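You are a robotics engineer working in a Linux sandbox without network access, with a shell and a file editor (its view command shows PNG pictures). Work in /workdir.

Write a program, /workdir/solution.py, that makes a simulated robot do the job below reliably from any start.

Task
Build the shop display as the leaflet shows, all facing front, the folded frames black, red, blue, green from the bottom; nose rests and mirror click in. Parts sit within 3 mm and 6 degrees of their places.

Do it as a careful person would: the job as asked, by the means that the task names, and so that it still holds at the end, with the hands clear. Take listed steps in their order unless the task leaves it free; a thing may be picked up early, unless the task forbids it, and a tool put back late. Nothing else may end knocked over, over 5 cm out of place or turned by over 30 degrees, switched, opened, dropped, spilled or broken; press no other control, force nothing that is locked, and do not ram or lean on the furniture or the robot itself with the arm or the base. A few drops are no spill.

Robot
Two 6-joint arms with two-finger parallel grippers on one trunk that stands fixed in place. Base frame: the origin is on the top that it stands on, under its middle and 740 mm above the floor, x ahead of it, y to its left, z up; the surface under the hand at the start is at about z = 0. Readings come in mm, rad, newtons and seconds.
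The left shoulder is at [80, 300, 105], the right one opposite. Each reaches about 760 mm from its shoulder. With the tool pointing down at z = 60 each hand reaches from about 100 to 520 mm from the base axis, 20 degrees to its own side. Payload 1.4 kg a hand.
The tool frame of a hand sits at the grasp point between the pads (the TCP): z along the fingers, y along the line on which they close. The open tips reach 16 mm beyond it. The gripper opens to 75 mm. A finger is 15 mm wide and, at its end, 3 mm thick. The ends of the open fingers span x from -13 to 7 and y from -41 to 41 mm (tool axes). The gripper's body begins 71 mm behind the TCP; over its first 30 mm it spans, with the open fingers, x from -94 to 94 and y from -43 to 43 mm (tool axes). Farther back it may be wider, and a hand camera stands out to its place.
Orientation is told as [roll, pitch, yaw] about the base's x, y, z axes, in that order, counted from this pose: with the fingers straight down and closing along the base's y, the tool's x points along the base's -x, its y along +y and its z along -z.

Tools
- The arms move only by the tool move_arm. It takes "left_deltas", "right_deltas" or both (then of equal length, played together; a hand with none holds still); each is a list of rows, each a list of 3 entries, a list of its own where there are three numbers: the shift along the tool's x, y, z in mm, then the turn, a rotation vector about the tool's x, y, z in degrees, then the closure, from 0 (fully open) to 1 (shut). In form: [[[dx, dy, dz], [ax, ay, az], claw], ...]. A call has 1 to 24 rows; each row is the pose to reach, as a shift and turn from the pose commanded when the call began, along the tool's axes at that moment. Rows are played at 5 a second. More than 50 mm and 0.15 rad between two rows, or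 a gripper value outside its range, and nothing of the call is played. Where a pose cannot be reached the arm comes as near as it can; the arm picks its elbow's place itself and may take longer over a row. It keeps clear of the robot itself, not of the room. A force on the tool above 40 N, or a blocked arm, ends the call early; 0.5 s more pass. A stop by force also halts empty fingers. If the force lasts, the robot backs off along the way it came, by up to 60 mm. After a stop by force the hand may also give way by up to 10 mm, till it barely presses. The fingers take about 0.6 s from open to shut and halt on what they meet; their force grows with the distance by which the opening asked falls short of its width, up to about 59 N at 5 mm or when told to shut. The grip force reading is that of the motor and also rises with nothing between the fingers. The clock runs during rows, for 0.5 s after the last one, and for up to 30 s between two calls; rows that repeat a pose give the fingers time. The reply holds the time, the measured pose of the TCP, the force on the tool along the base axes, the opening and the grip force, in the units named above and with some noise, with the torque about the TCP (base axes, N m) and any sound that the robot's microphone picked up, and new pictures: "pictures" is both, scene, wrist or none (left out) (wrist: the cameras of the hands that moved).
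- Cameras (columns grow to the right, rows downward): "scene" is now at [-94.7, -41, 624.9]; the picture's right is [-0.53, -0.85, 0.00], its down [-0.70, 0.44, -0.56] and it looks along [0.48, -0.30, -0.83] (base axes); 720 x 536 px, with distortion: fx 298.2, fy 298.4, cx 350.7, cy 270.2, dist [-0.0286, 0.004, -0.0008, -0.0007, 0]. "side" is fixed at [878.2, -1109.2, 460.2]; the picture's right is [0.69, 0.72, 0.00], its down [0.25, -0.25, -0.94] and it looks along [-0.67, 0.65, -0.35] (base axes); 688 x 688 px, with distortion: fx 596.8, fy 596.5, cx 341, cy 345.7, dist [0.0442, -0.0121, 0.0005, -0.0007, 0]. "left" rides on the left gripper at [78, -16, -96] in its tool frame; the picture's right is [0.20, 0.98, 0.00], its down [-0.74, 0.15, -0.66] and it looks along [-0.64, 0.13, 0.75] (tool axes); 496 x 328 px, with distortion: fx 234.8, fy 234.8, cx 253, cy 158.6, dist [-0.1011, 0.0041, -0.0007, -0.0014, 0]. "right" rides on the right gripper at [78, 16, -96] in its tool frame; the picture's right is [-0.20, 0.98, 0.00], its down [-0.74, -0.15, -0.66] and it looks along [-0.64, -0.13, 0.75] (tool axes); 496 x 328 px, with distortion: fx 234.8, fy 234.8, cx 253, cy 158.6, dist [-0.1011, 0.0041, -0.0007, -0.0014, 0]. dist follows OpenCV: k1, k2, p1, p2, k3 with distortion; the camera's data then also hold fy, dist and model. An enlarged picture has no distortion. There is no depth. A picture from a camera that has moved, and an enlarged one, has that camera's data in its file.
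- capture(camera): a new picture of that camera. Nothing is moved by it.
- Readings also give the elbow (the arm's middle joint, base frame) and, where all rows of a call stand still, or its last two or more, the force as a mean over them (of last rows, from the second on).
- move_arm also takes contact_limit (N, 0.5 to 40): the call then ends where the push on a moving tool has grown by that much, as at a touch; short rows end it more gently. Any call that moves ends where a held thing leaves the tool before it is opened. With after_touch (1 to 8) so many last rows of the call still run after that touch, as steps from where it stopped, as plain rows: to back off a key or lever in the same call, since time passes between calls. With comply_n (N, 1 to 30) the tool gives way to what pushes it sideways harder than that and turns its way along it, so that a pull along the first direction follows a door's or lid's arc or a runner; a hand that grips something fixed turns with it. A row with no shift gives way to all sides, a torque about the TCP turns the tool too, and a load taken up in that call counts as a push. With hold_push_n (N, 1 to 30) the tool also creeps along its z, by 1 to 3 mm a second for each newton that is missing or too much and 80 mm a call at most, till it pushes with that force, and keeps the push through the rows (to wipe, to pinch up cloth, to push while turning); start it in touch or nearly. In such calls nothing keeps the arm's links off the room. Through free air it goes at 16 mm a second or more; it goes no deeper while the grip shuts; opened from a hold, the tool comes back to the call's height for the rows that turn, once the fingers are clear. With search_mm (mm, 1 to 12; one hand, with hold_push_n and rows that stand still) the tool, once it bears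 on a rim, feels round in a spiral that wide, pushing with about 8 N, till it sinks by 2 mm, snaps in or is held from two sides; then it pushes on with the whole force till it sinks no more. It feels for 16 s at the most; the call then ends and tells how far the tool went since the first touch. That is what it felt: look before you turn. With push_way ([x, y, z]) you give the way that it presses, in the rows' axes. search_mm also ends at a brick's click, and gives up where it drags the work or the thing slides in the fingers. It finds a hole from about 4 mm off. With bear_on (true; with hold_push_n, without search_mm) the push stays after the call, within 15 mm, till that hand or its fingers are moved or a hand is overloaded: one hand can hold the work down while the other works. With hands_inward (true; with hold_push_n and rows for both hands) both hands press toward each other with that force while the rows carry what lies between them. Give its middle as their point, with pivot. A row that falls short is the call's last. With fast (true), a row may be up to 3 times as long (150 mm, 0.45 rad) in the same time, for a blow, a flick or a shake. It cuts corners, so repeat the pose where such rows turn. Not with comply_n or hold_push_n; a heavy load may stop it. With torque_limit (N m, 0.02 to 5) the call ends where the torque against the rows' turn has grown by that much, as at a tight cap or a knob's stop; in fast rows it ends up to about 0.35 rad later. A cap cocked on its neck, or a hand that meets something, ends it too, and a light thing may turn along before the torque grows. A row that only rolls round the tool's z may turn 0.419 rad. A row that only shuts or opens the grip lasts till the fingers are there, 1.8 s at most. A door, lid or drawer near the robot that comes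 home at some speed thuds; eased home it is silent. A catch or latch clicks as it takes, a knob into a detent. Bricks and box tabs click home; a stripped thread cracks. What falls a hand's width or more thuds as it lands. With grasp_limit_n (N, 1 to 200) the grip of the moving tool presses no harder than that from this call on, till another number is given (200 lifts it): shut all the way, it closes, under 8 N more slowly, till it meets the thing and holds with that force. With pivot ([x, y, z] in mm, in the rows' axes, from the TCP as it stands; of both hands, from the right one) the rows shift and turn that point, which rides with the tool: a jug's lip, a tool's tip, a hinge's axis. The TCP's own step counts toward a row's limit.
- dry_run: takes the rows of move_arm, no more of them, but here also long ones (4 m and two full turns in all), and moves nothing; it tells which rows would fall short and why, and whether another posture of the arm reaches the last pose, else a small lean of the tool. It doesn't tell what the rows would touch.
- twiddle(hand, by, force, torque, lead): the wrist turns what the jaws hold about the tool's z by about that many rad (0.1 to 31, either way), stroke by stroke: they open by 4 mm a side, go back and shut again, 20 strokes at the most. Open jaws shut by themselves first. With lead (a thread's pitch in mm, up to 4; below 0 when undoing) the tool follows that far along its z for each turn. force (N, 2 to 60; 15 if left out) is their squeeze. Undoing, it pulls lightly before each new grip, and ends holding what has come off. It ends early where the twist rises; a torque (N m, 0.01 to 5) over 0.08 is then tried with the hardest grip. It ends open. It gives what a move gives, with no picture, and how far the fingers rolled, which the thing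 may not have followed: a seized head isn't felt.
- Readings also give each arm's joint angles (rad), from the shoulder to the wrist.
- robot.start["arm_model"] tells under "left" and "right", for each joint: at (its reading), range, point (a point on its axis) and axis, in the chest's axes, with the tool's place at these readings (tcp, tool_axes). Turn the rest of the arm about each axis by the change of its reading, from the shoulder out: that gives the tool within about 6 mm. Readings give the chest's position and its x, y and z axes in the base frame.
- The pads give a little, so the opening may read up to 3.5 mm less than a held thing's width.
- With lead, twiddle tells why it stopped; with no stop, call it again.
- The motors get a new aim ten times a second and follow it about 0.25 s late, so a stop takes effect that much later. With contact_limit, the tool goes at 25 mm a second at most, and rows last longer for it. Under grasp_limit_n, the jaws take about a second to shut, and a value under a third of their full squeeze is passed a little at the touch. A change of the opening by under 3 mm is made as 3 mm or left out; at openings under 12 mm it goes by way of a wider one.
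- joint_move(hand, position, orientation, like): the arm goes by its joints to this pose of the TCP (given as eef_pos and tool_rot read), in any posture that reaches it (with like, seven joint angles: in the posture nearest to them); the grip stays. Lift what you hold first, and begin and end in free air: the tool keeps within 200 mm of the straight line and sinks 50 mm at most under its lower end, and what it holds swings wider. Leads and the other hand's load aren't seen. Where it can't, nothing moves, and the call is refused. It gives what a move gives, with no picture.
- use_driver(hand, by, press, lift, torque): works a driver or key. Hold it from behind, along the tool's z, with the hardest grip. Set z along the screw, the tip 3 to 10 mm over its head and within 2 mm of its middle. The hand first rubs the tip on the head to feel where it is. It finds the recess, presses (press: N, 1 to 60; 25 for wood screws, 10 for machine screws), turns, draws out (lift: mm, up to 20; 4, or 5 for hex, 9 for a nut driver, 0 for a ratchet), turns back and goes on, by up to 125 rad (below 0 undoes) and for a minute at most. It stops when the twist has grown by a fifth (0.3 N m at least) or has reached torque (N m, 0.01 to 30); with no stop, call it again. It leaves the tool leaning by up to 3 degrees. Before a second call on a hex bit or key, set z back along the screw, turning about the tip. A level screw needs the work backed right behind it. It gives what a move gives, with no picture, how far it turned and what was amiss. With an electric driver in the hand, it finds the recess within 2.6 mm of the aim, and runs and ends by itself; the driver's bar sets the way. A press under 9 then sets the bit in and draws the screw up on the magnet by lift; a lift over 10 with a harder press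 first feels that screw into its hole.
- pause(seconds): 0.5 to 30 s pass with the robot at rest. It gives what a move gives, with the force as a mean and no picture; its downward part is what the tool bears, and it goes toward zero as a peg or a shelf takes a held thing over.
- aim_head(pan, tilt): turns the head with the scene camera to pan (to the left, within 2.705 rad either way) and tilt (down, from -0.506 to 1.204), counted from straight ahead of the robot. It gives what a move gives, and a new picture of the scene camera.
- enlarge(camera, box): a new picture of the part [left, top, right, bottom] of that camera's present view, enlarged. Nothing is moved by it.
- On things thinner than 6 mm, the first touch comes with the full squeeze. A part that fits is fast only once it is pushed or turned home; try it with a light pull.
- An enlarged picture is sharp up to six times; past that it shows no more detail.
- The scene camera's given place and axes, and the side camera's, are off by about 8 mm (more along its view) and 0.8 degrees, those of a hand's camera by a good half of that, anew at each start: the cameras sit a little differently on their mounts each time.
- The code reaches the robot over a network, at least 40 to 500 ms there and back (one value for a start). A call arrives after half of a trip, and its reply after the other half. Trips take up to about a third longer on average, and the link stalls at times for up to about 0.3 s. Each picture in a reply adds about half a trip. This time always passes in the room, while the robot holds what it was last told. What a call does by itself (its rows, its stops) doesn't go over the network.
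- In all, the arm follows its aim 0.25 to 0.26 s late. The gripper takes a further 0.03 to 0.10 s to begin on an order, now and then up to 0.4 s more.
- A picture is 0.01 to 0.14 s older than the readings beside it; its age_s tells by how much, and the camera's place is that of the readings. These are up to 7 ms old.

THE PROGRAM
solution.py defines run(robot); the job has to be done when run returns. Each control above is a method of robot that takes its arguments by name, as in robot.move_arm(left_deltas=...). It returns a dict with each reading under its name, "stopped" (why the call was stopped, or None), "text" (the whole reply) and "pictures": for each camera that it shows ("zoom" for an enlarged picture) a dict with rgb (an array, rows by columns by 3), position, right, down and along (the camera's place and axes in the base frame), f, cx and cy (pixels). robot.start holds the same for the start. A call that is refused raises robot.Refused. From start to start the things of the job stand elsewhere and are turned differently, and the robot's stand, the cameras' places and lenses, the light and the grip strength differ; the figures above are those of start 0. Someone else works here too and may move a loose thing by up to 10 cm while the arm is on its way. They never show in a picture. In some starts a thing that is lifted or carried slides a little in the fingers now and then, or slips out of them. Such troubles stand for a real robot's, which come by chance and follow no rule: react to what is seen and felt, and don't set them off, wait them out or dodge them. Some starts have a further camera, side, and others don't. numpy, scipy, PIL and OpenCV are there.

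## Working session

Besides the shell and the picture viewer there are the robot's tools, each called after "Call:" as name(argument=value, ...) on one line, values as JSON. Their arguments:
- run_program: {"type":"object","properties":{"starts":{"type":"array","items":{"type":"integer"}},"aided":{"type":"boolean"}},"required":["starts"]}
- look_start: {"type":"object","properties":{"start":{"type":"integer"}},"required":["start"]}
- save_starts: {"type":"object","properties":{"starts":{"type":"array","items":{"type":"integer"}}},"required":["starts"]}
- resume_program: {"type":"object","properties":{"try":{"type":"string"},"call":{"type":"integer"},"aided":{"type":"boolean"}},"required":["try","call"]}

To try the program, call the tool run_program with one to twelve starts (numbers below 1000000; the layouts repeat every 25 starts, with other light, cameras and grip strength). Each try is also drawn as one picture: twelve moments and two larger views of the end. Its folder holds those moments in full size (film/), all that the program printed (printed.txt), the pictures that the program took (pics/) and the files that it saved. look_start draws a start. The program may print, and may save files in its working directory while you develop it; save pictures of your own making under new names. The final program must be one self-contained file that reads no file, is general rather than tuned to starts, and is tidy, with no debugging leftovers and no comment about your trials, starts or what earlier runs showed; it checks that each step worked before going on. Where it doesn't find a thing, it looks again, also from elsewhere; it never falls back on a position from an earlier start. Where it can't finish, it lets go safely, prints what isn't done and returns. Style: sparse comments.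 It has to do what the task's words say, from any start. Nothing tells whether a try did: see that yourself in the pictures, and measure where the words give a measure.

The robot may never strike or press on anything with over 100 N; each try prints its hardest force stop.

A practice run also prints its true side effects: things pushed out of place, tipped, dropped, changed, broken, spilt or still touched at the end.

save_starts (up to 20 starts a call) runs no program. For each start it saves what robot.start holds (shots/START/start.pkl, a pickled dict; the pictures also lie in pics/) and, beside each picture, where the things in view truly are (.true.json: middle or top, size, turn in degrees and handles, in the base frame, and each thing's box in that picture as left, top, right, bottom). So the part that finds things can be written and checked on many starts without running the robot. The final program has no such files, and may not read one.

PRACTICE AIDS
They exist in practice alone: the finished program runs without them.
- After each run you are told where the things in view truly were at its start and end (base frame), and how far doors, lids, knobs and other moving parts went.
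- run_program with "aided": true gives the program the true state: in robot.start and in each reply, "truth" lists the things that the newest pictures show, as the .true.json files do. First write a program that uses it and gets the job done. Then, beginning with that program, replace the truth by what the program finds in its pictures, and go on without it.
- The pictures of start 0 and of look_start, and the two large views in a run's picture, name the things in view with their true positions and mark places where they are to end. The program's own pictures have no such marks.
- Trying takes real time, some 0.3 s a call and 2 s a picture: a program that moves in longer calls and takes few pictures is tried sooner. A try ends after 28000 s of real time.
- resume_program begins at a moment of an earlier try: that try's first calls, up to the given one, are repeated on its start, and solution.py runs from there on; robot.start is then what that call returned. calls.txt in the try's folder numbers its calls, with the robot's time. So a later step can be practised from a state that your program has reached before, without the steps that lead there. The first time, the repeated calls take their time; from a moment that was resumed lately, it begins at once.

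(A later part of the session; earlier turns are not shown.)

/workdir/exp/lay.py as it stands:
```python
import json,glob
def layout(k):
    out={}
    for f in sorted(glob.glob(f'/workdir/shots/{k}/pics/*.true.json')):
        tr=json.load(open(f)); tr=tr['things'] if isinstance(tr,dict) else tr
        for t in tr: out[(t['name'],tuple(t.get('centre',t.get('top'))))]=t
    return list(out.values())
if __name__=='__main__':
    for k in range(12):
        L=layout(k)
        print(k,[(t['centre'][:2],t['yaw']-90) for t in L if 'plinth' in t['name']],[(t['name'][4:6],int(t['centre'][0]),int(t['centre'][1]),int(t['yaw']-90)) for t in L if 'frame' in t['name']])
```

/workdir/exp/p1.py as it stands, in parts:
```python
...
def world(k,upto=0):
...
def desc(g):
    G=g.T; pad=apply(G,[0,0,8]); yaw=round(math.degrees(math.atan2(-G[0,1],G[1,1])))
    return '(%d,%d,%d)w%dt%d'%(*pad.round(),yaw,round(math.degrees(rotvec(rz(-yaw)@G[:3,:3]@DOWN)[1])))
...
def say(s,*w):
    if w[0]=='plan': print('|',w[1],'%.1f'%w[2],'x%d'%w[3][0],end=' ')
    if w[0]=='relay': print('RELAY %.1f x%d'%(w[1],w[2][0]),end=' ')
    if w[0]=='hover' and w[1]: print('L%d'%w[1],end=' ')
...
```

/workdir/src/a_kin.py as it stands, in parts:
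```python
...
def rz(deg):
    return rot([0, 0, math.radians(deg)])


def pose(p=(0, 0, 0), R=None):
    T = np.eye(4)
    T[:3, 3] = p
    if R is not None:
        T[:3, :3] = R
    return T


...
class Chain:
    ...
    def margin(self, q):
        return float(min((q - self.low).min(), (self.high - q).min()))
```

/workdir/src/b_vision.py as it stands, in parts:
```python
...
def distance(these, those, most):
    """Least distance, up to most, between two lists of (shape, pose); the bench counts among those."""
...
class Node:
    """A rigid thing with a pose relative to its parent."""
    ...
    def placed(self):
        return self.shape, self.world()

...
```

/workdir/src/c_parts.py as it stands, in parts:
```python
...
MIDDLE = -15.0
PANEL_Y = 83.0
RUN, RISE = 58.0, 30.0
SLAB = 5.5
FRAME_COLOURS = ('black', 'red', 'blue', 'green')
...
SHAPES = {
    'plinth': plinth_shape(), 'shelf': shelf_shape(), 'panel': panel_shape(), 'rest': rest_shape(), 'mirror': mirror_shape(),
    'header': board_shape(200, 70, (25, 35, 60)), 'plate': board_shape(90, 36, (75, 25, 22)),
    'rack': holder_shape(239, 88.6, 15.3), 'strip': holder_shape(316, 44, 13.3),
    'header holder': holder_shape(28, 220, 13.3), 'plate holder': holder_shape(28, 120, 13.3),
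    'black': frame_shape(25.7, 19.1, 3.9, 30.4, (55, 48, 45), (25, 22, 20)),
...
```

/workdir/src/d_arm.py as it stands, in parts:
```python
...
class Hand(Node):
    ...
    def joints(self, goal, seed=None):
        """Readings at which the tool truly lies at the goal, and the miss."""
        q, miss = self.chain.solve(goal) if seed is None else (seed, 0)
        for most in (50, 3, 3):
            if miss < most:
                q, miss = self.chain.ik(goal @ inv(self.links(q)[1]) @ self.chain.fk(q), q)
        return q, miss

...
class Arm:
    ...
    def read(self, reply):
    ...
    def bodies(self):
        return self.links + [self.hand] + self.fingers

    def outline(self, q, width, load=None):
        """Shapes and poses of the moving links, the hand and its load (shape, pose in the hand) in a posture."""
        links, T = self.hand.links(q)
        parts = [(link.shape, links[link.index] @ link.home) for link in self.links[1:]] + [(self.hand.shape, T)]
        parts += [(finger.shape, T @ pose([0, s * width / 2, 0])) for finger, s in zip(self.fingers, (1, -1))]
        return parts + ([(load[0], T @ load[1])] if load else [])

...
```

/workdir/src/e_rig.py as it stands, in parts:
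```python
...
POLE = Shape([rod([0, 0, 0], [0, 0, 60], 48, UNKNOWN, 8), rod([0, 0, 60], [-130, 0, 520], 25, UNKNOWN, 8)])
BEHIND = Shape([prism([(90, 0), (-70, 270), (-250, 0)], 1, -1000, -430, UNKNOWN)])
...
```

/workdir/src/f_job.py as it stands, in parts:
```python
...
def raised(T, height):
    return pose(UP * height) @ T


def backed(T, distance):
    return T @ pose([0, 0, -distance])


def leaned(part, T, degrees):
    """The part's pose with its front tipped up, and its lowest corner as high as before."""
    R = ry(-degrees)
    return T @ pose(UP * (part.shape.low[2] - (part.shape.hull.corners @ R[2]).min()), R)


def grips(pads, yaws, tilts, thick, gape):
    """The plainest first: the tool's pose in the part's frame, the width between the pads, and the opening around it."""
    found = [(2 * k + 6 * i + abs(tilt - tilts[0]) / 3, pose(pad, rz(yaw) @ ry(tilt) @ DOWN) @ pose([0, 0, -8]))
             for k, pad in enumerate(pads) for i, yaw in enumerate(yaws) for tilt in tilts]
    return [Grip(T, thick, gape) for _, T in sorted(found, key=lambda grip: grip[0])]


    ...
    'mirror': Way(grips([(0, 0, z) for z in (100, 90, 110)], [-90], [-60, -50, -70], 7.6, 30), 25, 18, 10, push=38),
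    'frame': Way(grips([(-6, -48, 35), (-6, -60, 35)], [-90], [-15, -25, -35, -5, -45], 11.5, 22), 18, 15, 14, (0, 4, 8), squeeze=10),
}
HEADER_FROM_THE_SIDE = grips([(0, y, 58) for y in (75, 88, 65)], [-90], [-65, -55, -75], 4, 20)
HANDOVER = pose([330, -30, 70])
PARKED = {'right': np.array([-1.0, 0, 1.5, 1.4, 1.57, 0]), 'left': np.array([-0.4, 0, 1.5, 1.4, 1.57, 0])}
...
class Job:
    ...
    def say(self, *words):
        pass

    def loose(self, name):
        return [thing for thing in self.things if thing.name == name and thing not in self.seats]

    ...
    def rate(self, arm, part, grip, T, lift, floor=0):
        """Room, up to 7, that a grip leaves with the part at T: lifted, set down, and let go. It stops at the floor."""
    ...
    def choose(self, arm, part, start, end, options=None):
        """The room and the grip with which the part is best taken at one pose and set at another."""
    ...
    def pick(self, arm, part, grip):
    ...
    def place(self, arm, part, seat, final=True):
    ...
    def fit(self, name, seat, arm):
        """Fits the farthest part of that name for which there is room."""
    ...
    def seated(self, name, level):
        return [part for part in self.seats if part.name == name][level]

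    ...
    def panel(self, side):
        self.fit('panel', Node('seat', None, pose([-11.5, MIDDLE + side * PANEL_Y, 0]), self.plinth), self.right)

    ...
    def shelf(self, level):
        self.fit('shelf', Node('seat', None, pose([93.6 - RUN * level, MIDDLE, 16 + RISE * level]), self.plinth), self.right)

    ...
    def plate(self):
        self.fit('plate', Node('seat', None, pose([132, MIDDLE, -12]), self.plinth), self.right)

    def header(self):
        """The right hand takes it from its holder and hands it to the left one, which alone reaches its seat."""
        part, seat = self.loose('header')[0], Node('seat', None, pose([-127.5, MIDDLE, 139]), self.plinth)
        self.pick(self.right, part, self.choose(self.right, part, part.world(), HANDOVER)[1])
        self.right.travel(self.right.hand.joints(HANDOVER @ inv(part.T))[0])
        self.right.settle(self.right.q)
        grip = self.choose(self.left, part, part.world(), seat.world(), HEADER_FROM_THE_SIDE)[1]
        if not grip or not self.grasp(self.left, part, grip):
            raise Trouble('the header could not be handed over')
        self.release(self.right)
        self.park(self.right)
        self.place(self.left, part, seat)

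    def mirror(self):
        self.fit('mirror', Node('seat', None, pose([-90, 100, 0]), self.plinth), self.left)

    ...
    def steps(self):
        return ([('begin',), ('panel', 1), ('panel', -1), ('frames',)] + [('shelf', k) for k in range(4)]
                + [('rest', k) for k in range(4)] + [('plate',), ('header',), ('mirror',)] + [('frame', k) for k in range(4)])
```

```bash
cd /workdir/exp; cat > p7.py <<'E'
from p1 import *
x0,y0,w0=map(int,sys.argv[1:4])
job=world(0); arm=job.right; job.plinth.parent.T=pose([x0,y0,0],rz(w0))
for p,s in zip(job.loose('panel'),(1,-1)): p.parent,p.T=job.plinth,pose([-11.5,MIDDLE+s*PANEL_Y,0])
h=job.loose('header')[0]; h.parent,h.T=job.plinth,pose([-127.5,-15,139])
m=job.loose('mirror')[0]; m.parent,m.T=job.plinth,pose([-90,100,0])
O=[b.placed() for b in job.loose('panel')+[h,m]]+[(BEHIND,np.eye(4)),(POLE,np.eye(4))]
G=grips([(-6,-48,35)],[-90],[-25],11,22)[0].T
xs=range(110,420,30); yaws=(-60,-30,0,30,60)
print('     '+' | '.join(('yaw %d'%w).ljust(len(xs)) for w in yaws))
for y in list(range(200,-200,-40))+list(range(-500,-820,-30)):
    row=[]
    for w in yaws:
        s=''
        for x in xs:
            q,miss=arm.hand.joints(pose([x,y,0],rz(w))@G)
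            if miss>.5 or arm.chain.margin(q)<.04: s+='.'; continue
            d=distance(arm.outline(q,22)[:4],O,20); s+='x' if d<0 else '%d'%(d//2) if d<20 else '#'
        row.append(s)
    print('%4d'%y,' | '.join(row))
E
(python p7.py 266 -345 0 > /tmp/a.txt & python p7.py 266 -313 0 > /tmp/b.txt; wait); paste /tmp/a.txt /tmp/b.txt; python lay.py
```

```text
     yaw -60     | yaw -30     | yaw 0       | yaw 30      | yaw 60     	     yaw -60     | yaw -30     | yaw 0       | yaw 30      | yaw 60     
 200 ........... | ........... | ........... | ........... | ...........	 200 ........... | ........... | ........... | ........... | ...........
 160 ........... | ........... | ........... | ........... | .#98.......	 160 ........... | ........... | ........... | ........... | .763.......
 120 ........... | ........... | ........... | ........... | ##875431...	 120 ........... | ........... | ........... | ........... | 97520xxx...
  80 ........... | ........... | ........... | ........... | #9764321xx.	  80 ........... | ........... | ........... | ........... | #8640xxxxx.
  40 ........... | ........... | ........... | .......xxx. | ##86420xxxx	  40 ........... | ........... | ........... | .......xxx. | #9641xxxxxx
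   0 ........... | ........... | ........... | ......xxxxx | ##8643xxxxx	   0 ........... | ........... | ........... | ......xxxxx | ##8540xxxxx
 -40 ........... | ........... | ........... | .....1xxxxx | 2#97520xxxx	 -40 ........... | ........... | ........... | .....2xxxxx | 2#9#740xxxx
 -80 ........... | ........... | ........... | ....641xxxx | 7#99752xxxx	 -80 ........... | ........... | ........... | ....962xxxx | 7####73xxxx
-120 ........... | ........... | ........... | ...88751xxx | 5#888862xxx	-120 ........... | ........... | ........... | ...5#962xxx | x28###83xxx
-160 ........... | ........... | .........xx | ..x38763xxx | x06887740xx	-160 ........... | ........... | .........xx | ..xx4695xxx | xxx268#60xx
-500 x113422x... | xxxx1461xxx | 1xxx1262xxx | 41xxx0x2xxx | x60xxxxxxxx	-500 x7###94x... | xx0x4761xxx | xxxxxx52xxx | #2xxxxx2xxx | x9946661xxx
-530 x7###72xxx. | xx0x374xxxx | xxxxxx40xxx | #2xxxxx0xxx | x994553xxxx	-530 x7###72xxx. | 3####84xxxx | 76733340xxx | #9696840xxx | x9###73xxxx
-560 x7##950xxxx | 3####62xxxx | 6563332xxxx | #858562xxxx | x9##951xxxx	-560 x7##950xxxx | 3####62xxxx | #####72xxxx | #####62xxxx | x9##951xxxx
-590 x7##73xxxxx | 3###840xxxx | ####840xxxx | ####840xxxx | x9#973xxxxx	-590 x7##73xxxxx | 3###840xxxx | ####840xxxx | ####840xxxx | x9#973xxxxx
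-620 x7#851xxxx. | 3##963xxxxx | ###963xxxxx | ###852xxxxx | x9#751xxxxx	-620 x7#851xxxx. | 3##963xxxxx | ###963xxxxx | ###852xxxxx | x9#751xxxxx
-650 x7#73xxxxx. | 3##741xxxxx | ###741xxxxx | ##9630xxxxx | x9853xxxxxx	-650 x7#73xxxxx. | 3##741xxxxx | ###741xxxxx | ##9630xxxxx | x9853xxxxxx
-680 x7951xxxx.. | 3#962xxxxx. | ##852xxxxxx | ##741xxxxxx | x9730xxxxxx	-680 x7951xxxx.. | 3#962xxxxx. | ##852xxxxxx | ##741xxxxxx | x9730xxxxxx
-710 x773xxxx... | 3#740xxxx.. | ##730xxxxx. | #962xxxxxx. | x841xxxxxx.	-710 x773xxxx... | 3#740xxxx.. | ##730xxxxx. | #962xxxxxx. | x841xxxxxx.
-740 x751xxx.... | 3#62xxxx... | #951xxxx... | #840xxxx... | x62xxxxx...	-740 x751xxx.... | 3962xxxx... | #951xxxx... | #840xxxx... | x62xxxxx...
-770 x73xx...... | 383xxx..... | #73xxxx.... | 961xxxx.... | x4xxxx.....	-770 x740x...... | 3741xx..... | #740xxx.... | 963xxxx.... | x41xxx.....
-800 x51........ | 351x....... | 840x....... | 73xx....... | x2x........	-800 x73........ | 3630....... | 9630....... | 852x....... | x41........
0 [([316.0, -324.0], 0.0)] [('sq', 275, -717, 5), ('ov', 434, -629, 2), ('ro', 227, -694, -11), ('sq', 362, -717, 4)]
1 [([313.0, -344.0], 0.0)] [('sq', 236, -670, -1), ('ov', 430, -654, 0), ('ro', 193, -688, 1), ('sq', 331, -733, -31)]
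2 [([272.0, -322.0], -4.0)] [('sq', 235, -694, 4), ('ov', 386, -671, -10), ('ro', 165, -667, -10), ('sq', 309, -719, 11)]
3 [([308.0, -345.0], -3.0)] [('sq', 183, -691, -15), ('ov', 421, -715, 23), ('ro', 237, -717, 1), ('sq', 330, -725, 16)]
4 [([302.0, -313.0], -3.0)] [('sq', 289, -734, -18), ('ov', 425, -647, -8), ('ro', 200, -668, -23), ('sq', 363, -723, -17)]
5 [([294.0, -319.0], -5.0)] [('sq', 273, -665, -3), ('ov', 424, -660, -1), ('ro', 205, -673, -16), ('sq', 377, -720, 8)]
6 [([305.0, -325.0], 2.0)] [('sq', 269, -733, 13), ('ov', 402, -738, 6), ('ro', 188, -692, 12), ('sq', 363, -665, 0)]
7 [([285.0, -322.0], 6.0)] [('sq', 299, -712, -6), ('ov', 442, -681, -4), ('ro', 203, -671, -24), ('sq', 375, -728, -9)]
8 [([298.0, -322.0], -2.0)] [('sq', 277, -664, 11), ('ov', 444, -627, -4), ('ro', 219, -663, 12), ('sq', 354, -701, 10)]
9 [([266.0, -331.0], -1.0)] [('sq', 261, -698, -19), ('ov', 420, -723, -5), ('ro', 185, -686, 4), ('sq', 362, -673, -13)]
10 [([276.0, -339.0], 4.0)] [('sq', 267, -687, -17), ('ov', 439, -638, 1), ('ro', 205, -679, 8), ('sq', 358, -699, 20)]
11 [([285.0, -345.0], -1.0)] [('sq', 308, -711, 3), ('ov', 416, -703, 28), ('ro', 203, -668, -7), ('sq', 271, -738, 3)]
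```

```bash
cd /workdir/exp; cat > p8.py <<'E'
from p1 import *
def built(job,header=True):
    for p,s in zip(job.loose('panel'),(1,-1)): p.parent,p.T=job.plinth,pose([-11.5,MIDDLE+s*PANEL_Y,0])
    for k,(s,r) in enumerate(zip(job.loose('shelf'),job.loose('rest'))):
        s.parent,s.T=job.plinth,pose([93.6-58*k,MIDDLE,16+30*k]); r.parent,r.T=s,pose([12,0,SLAB])
    if header:
        for n,p in (('header',[-127.5,-15,139]),('plate',[132,-15,-12]),('mirror',[-90,100,0])):
            h=job.loose(n)[0]; h.parent,h.T=job.plinth,pose(p)
if __name__=='__main__':
  GR=grips([(-6,y,35) for y in (-48,-60,48,60)],[-90],[-15,0,-25,-35,-45,-52],11.5,22)
  for k in map(int,sys.argv[1:]):
    job=world(k); arm=job.right; built(job,False); s='%d %s'%(k,job.plinth.world()[:2,3])
    for c in FRAME_COLOURS:
        f=job.loose(c)[0]; W=f.world()
        r=[job.rate(arm,f,g,W,12,0) for g in GR]; i=np.argmax(r)
        s+=' | %s %d %.0f %s n%d'%(c,W[0,3],r[i],desc(GR[i])[4:],sum(np.array(r)>4))
    print(s)
E
(python p8.py 0 1 2 3 4 5 > /tmp/a.txt & python p8.py 6 7 8 9 10 11 > /tmp/b.txt; wait); cat /tmp/a.txt /tmp/b.txt
```

```text
0 [ 316. -324.] | black 279 7 -48,35)w-90t-15 n21 | red 438 7 48,35)w-90t-15 n12 | blue 231 7 -48,35)w-90t-15 n22 | green 366 7 48,35)w-90t-15 n16
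1 [ 313. -344.] | black 240 7 -48,35)w-90t-15 n17 | red 434 7 48,35)w-90t-15 n13 | blue 197 7 -48,35)w-90t-15 n22 | green 334 7 48,35)w-90t-25 n10
2 [ 272. -322.] | black 239 7 -48,35)w-90t-25 n20 | red 390 7 48,35)w-90t-25 n13 | blue 169 7 -48,35)w-90t-15 n24 | green 313 7 60,35)w-90t-15 n14
3 [ 308. -345.] | black 187 7 -48,35)w-90t-15 n22 | red 424 7 48,35)w-90t-25 n13 | blue 241 7 -48,35)w-90t-15 n22 | green 334 7 48,35)w-90t-15 n16
4 [ 302. -313.] | black 293 7 -48,35)w-90t-25 n18 | red 429 7 48,35)w-90t-25 n11 | blue 203 7 -48,35)w-90t-15 n24 | green 367 7 60,35)w-90t-35 n6
5 [ 294. -319.] | black 277 7 -48,35)w-90t-15 n21 | red 428 7 48,35)w-90t-25 n11 | blue 209 7 -48,35)w-90t-15 n23 | green 381 7 48,35)w-90t-25 n10
6 [ 305. -325.] | black 273 7 -48,35)w-90t-25 n20 | red 406 7 48,35)w-90t-25 n10 | blue 192 7 -48,35)w-90t-15 n22 | green 367 7 -48,35)w-90t-25 n18
7 [ 285. -322.] | black 303 7 -48,35)w-90t-25 n19 | red 446 7 48,35)w-90t-25 n11 | blue 206 7 -48,35)w-90t-15 n24 | green 379 7 48,35)w-90t-25 n11
8 [ 298. -322.] | black 281 7 -48,35)w-90t-15 n22 | red 448 7 60,35)w-90t-15 n14 | blue 223 7 -48,35)w-90t-15 n22 | green 358 7 48,35)w-90t-15 n16
9 [ 266. -331.] | black 265 7 -48,35)w-90t-25 n20 | red 424 7 48,35)w-90t-35 n6 | blue 189 7 -48,35)w-90t-15 n22 | green 366 7 48,35)w-90t-15 n16
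10 [ 276. -339.] | black 271 7 -48,35)w-90t-15 n22 | red 443 7 48,35)w-90t-15 n16 | blue 209 7 -48,35)w-90t-25 n20 | green 362 7 48,35)w-90t-15 n16
11 [ 285. -345.] | black 312 7 -48,35)w-90t-25 n18 | red 419 7 48,35)w-90t-15 n14 | blue 207 7 -48,35)w-90t-15 n17 | green 275 7 48,35)w-90t-15 n13
```

```bash
cd /workdir && python - <<'E'
s=open('/workdir/src/f_job.py').read()
s=s.replace("""grips([(-6, -48, 35), (-6, -60, 35)], [-90], [-15, -25, -35, -5, -45], 11.5, 22), 18, 15, 14, (0, 4, 8), squeeze=10)""",
"""grips([(-6, y, 35) for y in (-48, 48, -58, 58)], [-90], [-15, -25, -5, -35, -45], 11.5, 22), 18, 15, 14, (0, 4, 8), squeeze=10)""")
s=s.replace("HANDOVER = pose([330, -30, 70])","""HANDOVER = pose([330, -30, 90])
SEATS = {
    'panel': [pose([-11.5, MIDDLE + side * PANEL_Y, 0]) for side in (1, -1)],
    'shelf': [pose([93.6 - RUN * level, MIDDLE, 16 + RISE * level]) for level in range(4)],
    'plate': pose([132, MIDDLE, -12]), 'header': pose([-127.5, MIDDLE, 139]), 'mirror': pose([-90, 100, 0]),
}""")
s=s.replace("""        self.fit('panel', Node('seat', None, pose([-11.5, MIDDLE + side * PANEL_Y, 0]), self.plinth), self.right)""","""        self.fit('panel', Node('seat', None, SEATS['panel'][side], self.plinth), self.right)""")
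s=s.replace("pose([93.6 - RUN * level, MIDDLE, 16 + RISE * level]), self.plinth)","SEATS['shelf'][level], self.plinth)")
s=s.replace("pose([132, MIDDLE, -12]), self.plinth)","SEATS['plate'], self.plinth)").replace("pose([-127.5, MIDDLE, 139]), self.plinth)","SEATS['header'], self.plinth)").replace("pose([-90, 100, 0]), self.plinth)","SEATS['mirror'], self.plinth)")
s=s.replace("""    def header(self):
""","""    def stage(self, level):
        \"\"\"Brings a frame that the header would put out of reach to the free bench on the other side.\"\"\"
        part, seat = self.loose(FRAME_COLOURS[level])[0], self.seated('rest', level).world()

        def later(T):
            ghosts = [Node(name, SHAPES[name], SEATS[name], self.plinth) for name in ('header', 'mirror')]
            self.things += ghosts
            merit = self.choose(self.right, part, T, seat)[0]
            del self.things[-2:]
            return merit

        best = later(part.world()) + 1.5, None, None
        self.say('later', part.name, best[0] - 1.5)
        others = [thing.placed() for thing in self.things if thing is not part]
        for y in range(-130, 41, 17):
            for x, yaw in ((215, 90), (215, 75), (245, 90)):
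                spot = pose([x, y, 0], rz(yaw))
                if best[0] < 5.5 and distance([(part.shape, raised(spot, 16))], [(shape, raised(T, 16)) for shape, T in others], 16) > 15:
                    merit, grip = self.choose(self.right, part, part.world(), spot)
                    best = max(best, (min(merit, later(spot)), grip, spot), key=lambda plan: plan[0])
        if best[1]:
            self.say('relay', best[0], best[2][:3, 3])
            self.pick(self.right, part, best[1])
            self.place(self.right, part, Node('spot', None, best[2]), final=False)

    def header(self):
""")
s=s.replace("('panel', 1), ('panel', -1), ('frames',)]","('panel', 0), ('panel', 1)]")
s=s.replace("[('plate',), ('header',), ('mirror',)]","[('frames',), ('plate',)] + [('stage', k) for k in range(4)] + [('header',), ('mirror',)]")
open('/workdir/src/f_job.py','w').write(s)
E
cd exp; sed -i "s/if w\[0\]=='relay': print('RELAY %.1f x%d'%(w\[1\],w\[2\]\[0\]),end=' ')/if w[0]=='relay': print('RELAY %.1f x%d y%d'%(w[1],*w[2][:2]),end=' ')\n    if w[0]=='later': print('|',w[1],'later %.1f'%w[2],end=' ')/" p1.py;  (python p1.py 0 > /tmp/a.txt 2>&1 &  python p1.py 9 > /tmp/b.txt 2>&1; wait); cat /tmp/a.txt /tmp/b.txt
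```

```text
0 [ 316. -324.] 0
| panel 7.0 x283 r(22,0,32)w0t0 | panel 7.0 x283 r(22,0,32)w0t0 | shelf 7.0 x400 r(0,0,10)w90t0 | shelf 7.0 x336 r(0,0,10)w90t0 | shelf 7.0 x274 r(0,0,10)w90t0 | shelf 6.8 x193 r(0,-62,10)w90t20 | rest 6.6 x400 r(0,0,15)w90t-20 | rest 6.7 x335 r(0,0,15)w90t-10 | rest 6.7 x270 r(0,0,15)w90t-10 | rest 0.5 x205 RELAY 6.2 x400 y95 l(0,0,15)w-90t0 
   !! no room for the left arm where it is to go
        [-0.4   0.    1.5   1.4   1.57  0.  ] m0.14(J4) 
        [ 1.04  0.08  1.93  1.12  1.57 -0.53] m0.41(J4) hand-mirror:18.1 f2-mirror:21.7
r(0,0,11)w0t-25 | plate 7.0 x115 r(0,0,29)w-90t0 | black later 7.0 | red later 3.3 RELAY 7.0 x215 y-130 r(-6,48,35)w-90t-15 | blue later 7.0 | green later 0.5 RELAY 2.7 x215 y-79 r(-6,48,35)w-90t-15 r(0,-60,60)w90t-20 l(0,75,58)w-90t-65 | mirror 7.0 x140 l(0,0,100)w-90t-60 
   !! no clear way for the left arm
        [ 1.26  0.32  1.41  0.27  1.29 -0.13] m1.26(J5) f1-header:12.3 f2-header:12.4
        [ 0.42 -0.97  2.5   0.99  0.65 -0.85] m0.55(J4) f2-mirror:17.3 f1-mirror:19.0
| black 7.0 x279 r(-6,-48,35)w-90t-15 | red 7.0 x215 r(-6,-48,35)w-90t-15 | blue 7.0 x231 r(-6,-48,35)w-90t-15 | green 2.7 x215 r(-6,-58,35)w-90t-25 
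  34s
9 [ 266. -331.] -1
| panel 7.0 x283 r(22,0,32)w0t0 | panel 7.0 x283 r(22,0,32)w0t0 | shelf 5.7 x329 r(0,-48,10)w90t-20 | shelf 7.0 x256 r(0,0,10)w90t-10 | shelf 7.0 x188 r(0,0,10)w90t0 | shelf 0.5 x410 RELAY 1.5 x188 y-82 l(0,25,10)w-90t-10 r(0,-62,10)w90t20 | rest 7.0 x205 r(0,0,15)w90t0 
   !! no clear way for the right arm
        [ 1.25  0.8   0.99  1.34  1.57 -0.32] m0.20(J4) load-strip:9.0 upper-panel:12.5 hand-mirror:16.9 f2-strip:21.0
        [-0.01  0.16  1.81  1.15  1.57 -1.57] m0.38(J4) load-shelf:7.1 upper-panel:14.4 f1-shelf:19.1 f2-shelf:19.1
| rest 4.4 x270 r(0,0,15)w90t-20 | rest 2.9 x335 RELAY 7.0 x205 y95 l(0,0,15)w-90t0 r(0,0,15)w90t0 | rest 0.5 x400 RELAY 2.9 x335 y95 l(0,0,15)w-90t0 r(0,0,11)w0t-35 
   !! no clear way for the right arm
        [-1.    0.    1.5   1.4   1.57  0.  ] m0.14(J4) 
        [1.13 0.58 1.34 0.91 2.12 1.04] m0.62(J4) upper-panel:7.0 hand-mirror:9.1 f1-rest:20.9 f2-rest:20.9
| plate 7.0 x115 r(0,0,29)w-90t0 | black later 0.5 RELAY 5.4 x215 y-130 r(-6,48,35)w-90t-15 | red later 0.5 RELAY 7.0 x215 y-79 r(-6,48,35)w-90t-35 | blue later 7.0 | green later 0.5 r(0,-75,60)w90t-20 l(0,75,58)w-90t-65 
   !! no clear way for the left arm
        [ 0.4  -0.08  2.09  0.42  0.58 -0.78] m0.54(J5) 
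        [ 1.38  0.39  1.21  0.38  1.38 -0.09] m1.16(J4) load-right hand:10.8 load-panel:12.0 load-panel:12.0 hand-link:13.4
[4s]| mirror 7.0 x140 l(0,0,100)w-90t-60 
   !! no clear way for the left arm
        [ 1.37  0.29  1.45  0.24  1.37 -0.09] m1.29(J4) f1-header:12.3 f2-header:12.4
        [ 0.42 -0.97  2.5   0.98  0.65 -0.85] m0.55(J4) f2-mirror:17.3 f1-mirror:19.0
| black 5.4 x215 r(-6,-48,35)w-90t-15 L4 | red 7.0 x215 r(-6,-48,35)w-90t-15 | blue 7.0 x189 r(-6,-48,35)w-90t-25 | green 0.5 x366 
   FAIL ('frame', 3) no grip reaches the green

  58s
```

```bash
cd /workdir/exp; cat > p9.py <<'E'
from p8 import *
def cell(job,arm,part,g,T,lift,back,leans):
    obstacles=job.rig.obstacles(arm,[part]+job.right.bodies()+job.left.bodies()); out='  . '
    for lean in leans:
        S=leaned(part,T,lean); Q=[arm.hand.joints(backed(at@g.T,b)) for at,b in ((raised(S,lift),0),(S,back),(S,0))]
        if max(m for q,m in Q)>.3 or min(arm.chain.margin(q) for q,m in Q)<.035: continue
        o=[arm.outline(q,g.gape) for q,m in Q]
        d=min(distance(x[:4],obstacles,9) for x in o); f=min(distance(x[4:],obstacles,9) for x in o)
        if d>2 and f>.8: return '%3d%s'%(lean,'+' if d>6 else '-')
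        out='  x ' if d<=2 else '  f '
    return out
if __name__=='__main__':
  for x0,y0,w0 in ((266,-313,0),(316,-313,0)):
    job=world(0); arm=job.right; job.plinth.parent.T=pose([x0,y0,0],rz(w0)); built(job)
    part=job.loose('green')[0]; T=job.loose('rest')[3].world(); print(x0,y0,w0)
    for y in (-62,-48,-30,30,48,62):
        print('%4d'%y,' | '.join(''.join(cell(job,arm,part,grips([(-6,y,35)],[yaw],[t],11.5,22)[0],T,17,12,range(0,31,3)) for t in (-50,-40,-30,-20,-10,0,10,20,30,40)) for yaw in (-90,90)))
E
python p9.py
```

```text
266 -313 0
 -62   .   x   x   x   x   .   .   .   .   .  |   .   .   .   .   .   .   x   .   .   . 
 -48   .   .   x   x   x   .   .   .   .   .  |   .   .   .   .   .   .   x   .   .   . 
 -30   .   .   x   x   x   .   .   .   .   .  |   .   .   .   .   .   .   .   .   .   . 
  30   .   .   .   .   x   .   .   .   .   .  |   .   .   .   .   x   .   .   .   .   . 
  48   .   .   .   .   .   .   .   .   .   .  |   .   .   .   .   x   .   .   .   .   . 
  62   .   .   .   .   .   .   .   .   .   .  |   .   .   .   x   x   .   .   .   .   . 
316 -313 0
 -62   x   x   3-  3-  6-  f   x   .   .   .  |   .   .   .   .   .   f   x   x   x   x 
 -48   .   x   x   3-  6-  f   x   .   .   .  |   .   .   .   .   .   f   x   x   x   x 
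 -30   .   .   x   x   x   f   x   .   .   .  |   .   .   .   .   x   f   x   x   x   . 
  30   .   .   .   x   x   f   x   .   .   .  |   .   .   .   x   x   x   x   .   .   . 
  48   .   .   .   .   x   f   x   x   .   .  |   .   .   .   x   x   x   x   .   .   . 
  62   .   .   .   .   f   f   x   x   .   .  |   .   .   x   x   x   f   x   .   .   . 
```

```bash
cd /workdir/exp; cat > p10.py <<'E'
from p8 import *
job=world(0); arm=job.right; job.plinth.parent.T=pose([266,-313,0]); built(job); fo(job.left,[PARKED['left']])
part=job.loose('green')[0]; T=job.loose('rest')[3].world(); print(T[:3,3])
for y,t in ((-62,-30),(-62,-20),(-48,-20),(-62,-10)):
  for lean in (0,6,12,18):
    g=grips([(-6,y,35)],[-90],[t],11.5,22)[0]
    for h in (17,0):
        q,m=arm.hand.joints(raised(leaned(part,T,lean),h)@g.T); print(y,t,lean,h,'%.1f'%m,q,why(arm,q,22,but=[part]))
E
python p10.py
```

```text
[ 197.6 -328.   131.5]
-62 -30 0 17 0.4 [-0.3  -0.51  1.93  1.54  2.07  1.22] m0.00(J4) hand-header:10.0 f2-header:15.0
-62 -30 0 0 0.0 [-0.3  -0.53  2.01  1.48  2.07  1.23] m0.06(J4) hand-header:8.0 f2-header:13.4 f1-shelf:15.9 f2-shelf:15.9
-62 -30 6 17 0.0 [-0.36 -0.61  1.98  1.47  2.03  1.17] m0.06(J4) f2-header:6.3 hand-header:8.0 f2-panel:21.0
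-62 -30 6 0 0.0 [-0.36 -0.64  2.06  1.42  2.03  1.17] m0.12(J4) hand-header:-2.1 f2-header:4.5 f2-shelf:15.6 f2-panel:17.8
-62 -30 12 17 0.0 [-0.43 -0.72  2.02  1.41  1.96  1.11] m0.13(J4) f2-header:-1.3 hand-header:5.9 f2-panel:16.7
-62 -30 12 0 0.0 [-0.43 -0.75  2.11  1.35  1.96  1.11] m0.18(J4) hand-header:-6.1 f2-header:-5.1 f2-panel:13.3 f2-shelf:15.2
-62 -30 18 17 0.0 [-0.54 -0.82  2.07  1.34  1.87  1.03] m0.20(J4) f2-header:-3.7 hand-header:4.3 f2-panel:13.7
-62 -30 18 0 0.0 [-0.54 -0.86  2.16  1.29  1.87  1.03] m0.25(J4) f2-header:-7.6 hand-header:-6.6 f2-panel:9.6 hand-mirror:13.6
-62 -20 0 17 0.0 [-0.5  -0.46  1.88  1.53  1.88  1.04] m0.00(J4) f2-header:15.0 hand-header:15.2
-62 -20 0 0 0.0 [-0.5  -0.48  1.97  1.47  1.88  1.04] m0.06(J4) hand-header:8.0 f2-header:13.2 f1-shelf:17.2 f2-shelf:17.2
-62 -20 6 17 0.0 [-0.58 -0.55  1.93  1.47  1.81  0.97] m0.06(J4) f2-header:6.1 hand-header:13.5 f2-panel:20.8
-62 -20 6 0 0.0 [-0.58 -0.58  2.01  1.42  1.81  0.97] m0.12(J4) hand-header:-1.1 f2-header:4.5 f2-shelf:16.9 f2-panel:17.6
-62 -20 12 17 0.0 [-0.69 -0.65  1.98  1.42  1.71  0.89] m0.12(J4) f2-header:1.3 hand-header:11.4 f2-panel:16.6
-62 -20 12 0 0.0 [-0.69 -0.67  2.06  1.36  1.71  0.89] m0.17(J4) f2-header:-5.1 hand-header:-2.2 f2-panel:12.2 f2-shelf:16.7
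-62 -20 18 17 0.0 [-0.83 -0.73  2.02  1.37  1.59  0.79] m0.17(J4) f2-header:-3.3 hand-header:10.1 f2-panel:13.4
-62 -20 18 0 0.0 [-0.83 -0.76  2.11  1.32  1.59  0.79] m0.22(J4) f2-header:-7.9 hand-header:-3.1 f2-panel:8.6 f2-shelf:16.4
-48 -20 0 17 6.0 [-0.44 -0.49  1.91  1.54  1.88  1.1 ] m0.00(J4) hand-header:11.6 f2-header:14.8
-48 -20 0 0 0.0 [-0.41 -0.5   1.97  1.51  1.89  1.13] m0.03(J4) hand-header:8.0 f2-header:13.1 f1-shelf:17.0 f2-shelf:17.0
-48 -20 6 17 0.0 [-0.49 -0.57  1.93  1.51  1.83  1.07] m0.03(J4) f2-header:6.1 hand-header:12.2 f2-panel:20.8
-48 -20 6 0 0.0 [-0.49 -0.6   2.02  1.45  1.83  1.07] m0.08(J4) hand-header:-1.1 f2-header:4.5 f2-shelf:16.4 f2-panel:17.6
-48 -20 12 17 0.0 [-0.58 -0.67  1.98  1.45  1.75  0.99] m0.08(J4) f2-header:1.3 hand-header:11.3 f2-panel:17.0
-48 -20 12 0 0.0 [-0.58 -0.7   2.06  1.4   1.75  0.99] m0.14(J4) f2-header:-5.1 hand-header:-1.4 f2-panel:12.5 f2-shelf:15.9
-48 -20 18 17 0.0 [-0.72 -0.76  2.03  1.4   1.64  0.89] m0.14(J4) f2-header:-3.7 hand-header:10.6 f2-panel:17.0
-48 -20 18 0 0.0 [-0.72 -0.79  2.11  1.35  1.64  0.89] m0.19(J4) f2-header:-7.8 hand-header:-2.3 f2-panel:11.6 f2-shelf:15.4
-62 -10 0 17 6.1 [-0.67 -0.4   1.86  1.54  1.7   0.89] m0.00(J4) f2-header:14.9 hand-header:16.0
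-62 -10 0 0 0.0 [-0.66 -0.4   1.92  1.51  1.71  0.9 ] m0.03(J4) hand-header:8.0 f2-header:14.6 f1-shelf:18.6 f2-shelf:18.6
-62 -10 6 17 0.0 [-0.76 -0.46  1.88  1.52  1.63  0.82] m0.02(J4) f2-header:7.2 hand-header:18.5 f2-panel:20.6
-62 -10 6 0 0.0 [-0.76 -0.49  1.96  1.46  1.63  0.82] m0.08(J4) hand-header:4.0 f2-header:4.7 f2-panel:17.8 f2-shelf:18.4
-62 -10 12 17 0.0 [-0.87 -0.54  1.92  1.47  1.53  0.73] m0.06(J4) f2-header:4.3 hand-header:16.6 f2-panel:17.2
-62 -10 12 0 0.0 [-0.87 -0.56  2.01  1.42  1.53  0.73] m0.12(J4) f2-header:-5.1 hand-header:2.3 f2-panel:12.1 f2-shelf:18.2
-62 -10 18 17 0.0 [-1.   -0.6   1.97  1.44  1.41  0.62] m0.09(J4) f2-header:-3.1 f2-panel:13.2 hand-header:14.0
-62 -10 18 0 0.0 [-1.   -0.63  2.05  1.39  1.41  0.62] m0.15(J4) f2-header:-7.9 hand-header:1.3 f2-panel:8.0 f2-shelf:17.8
```

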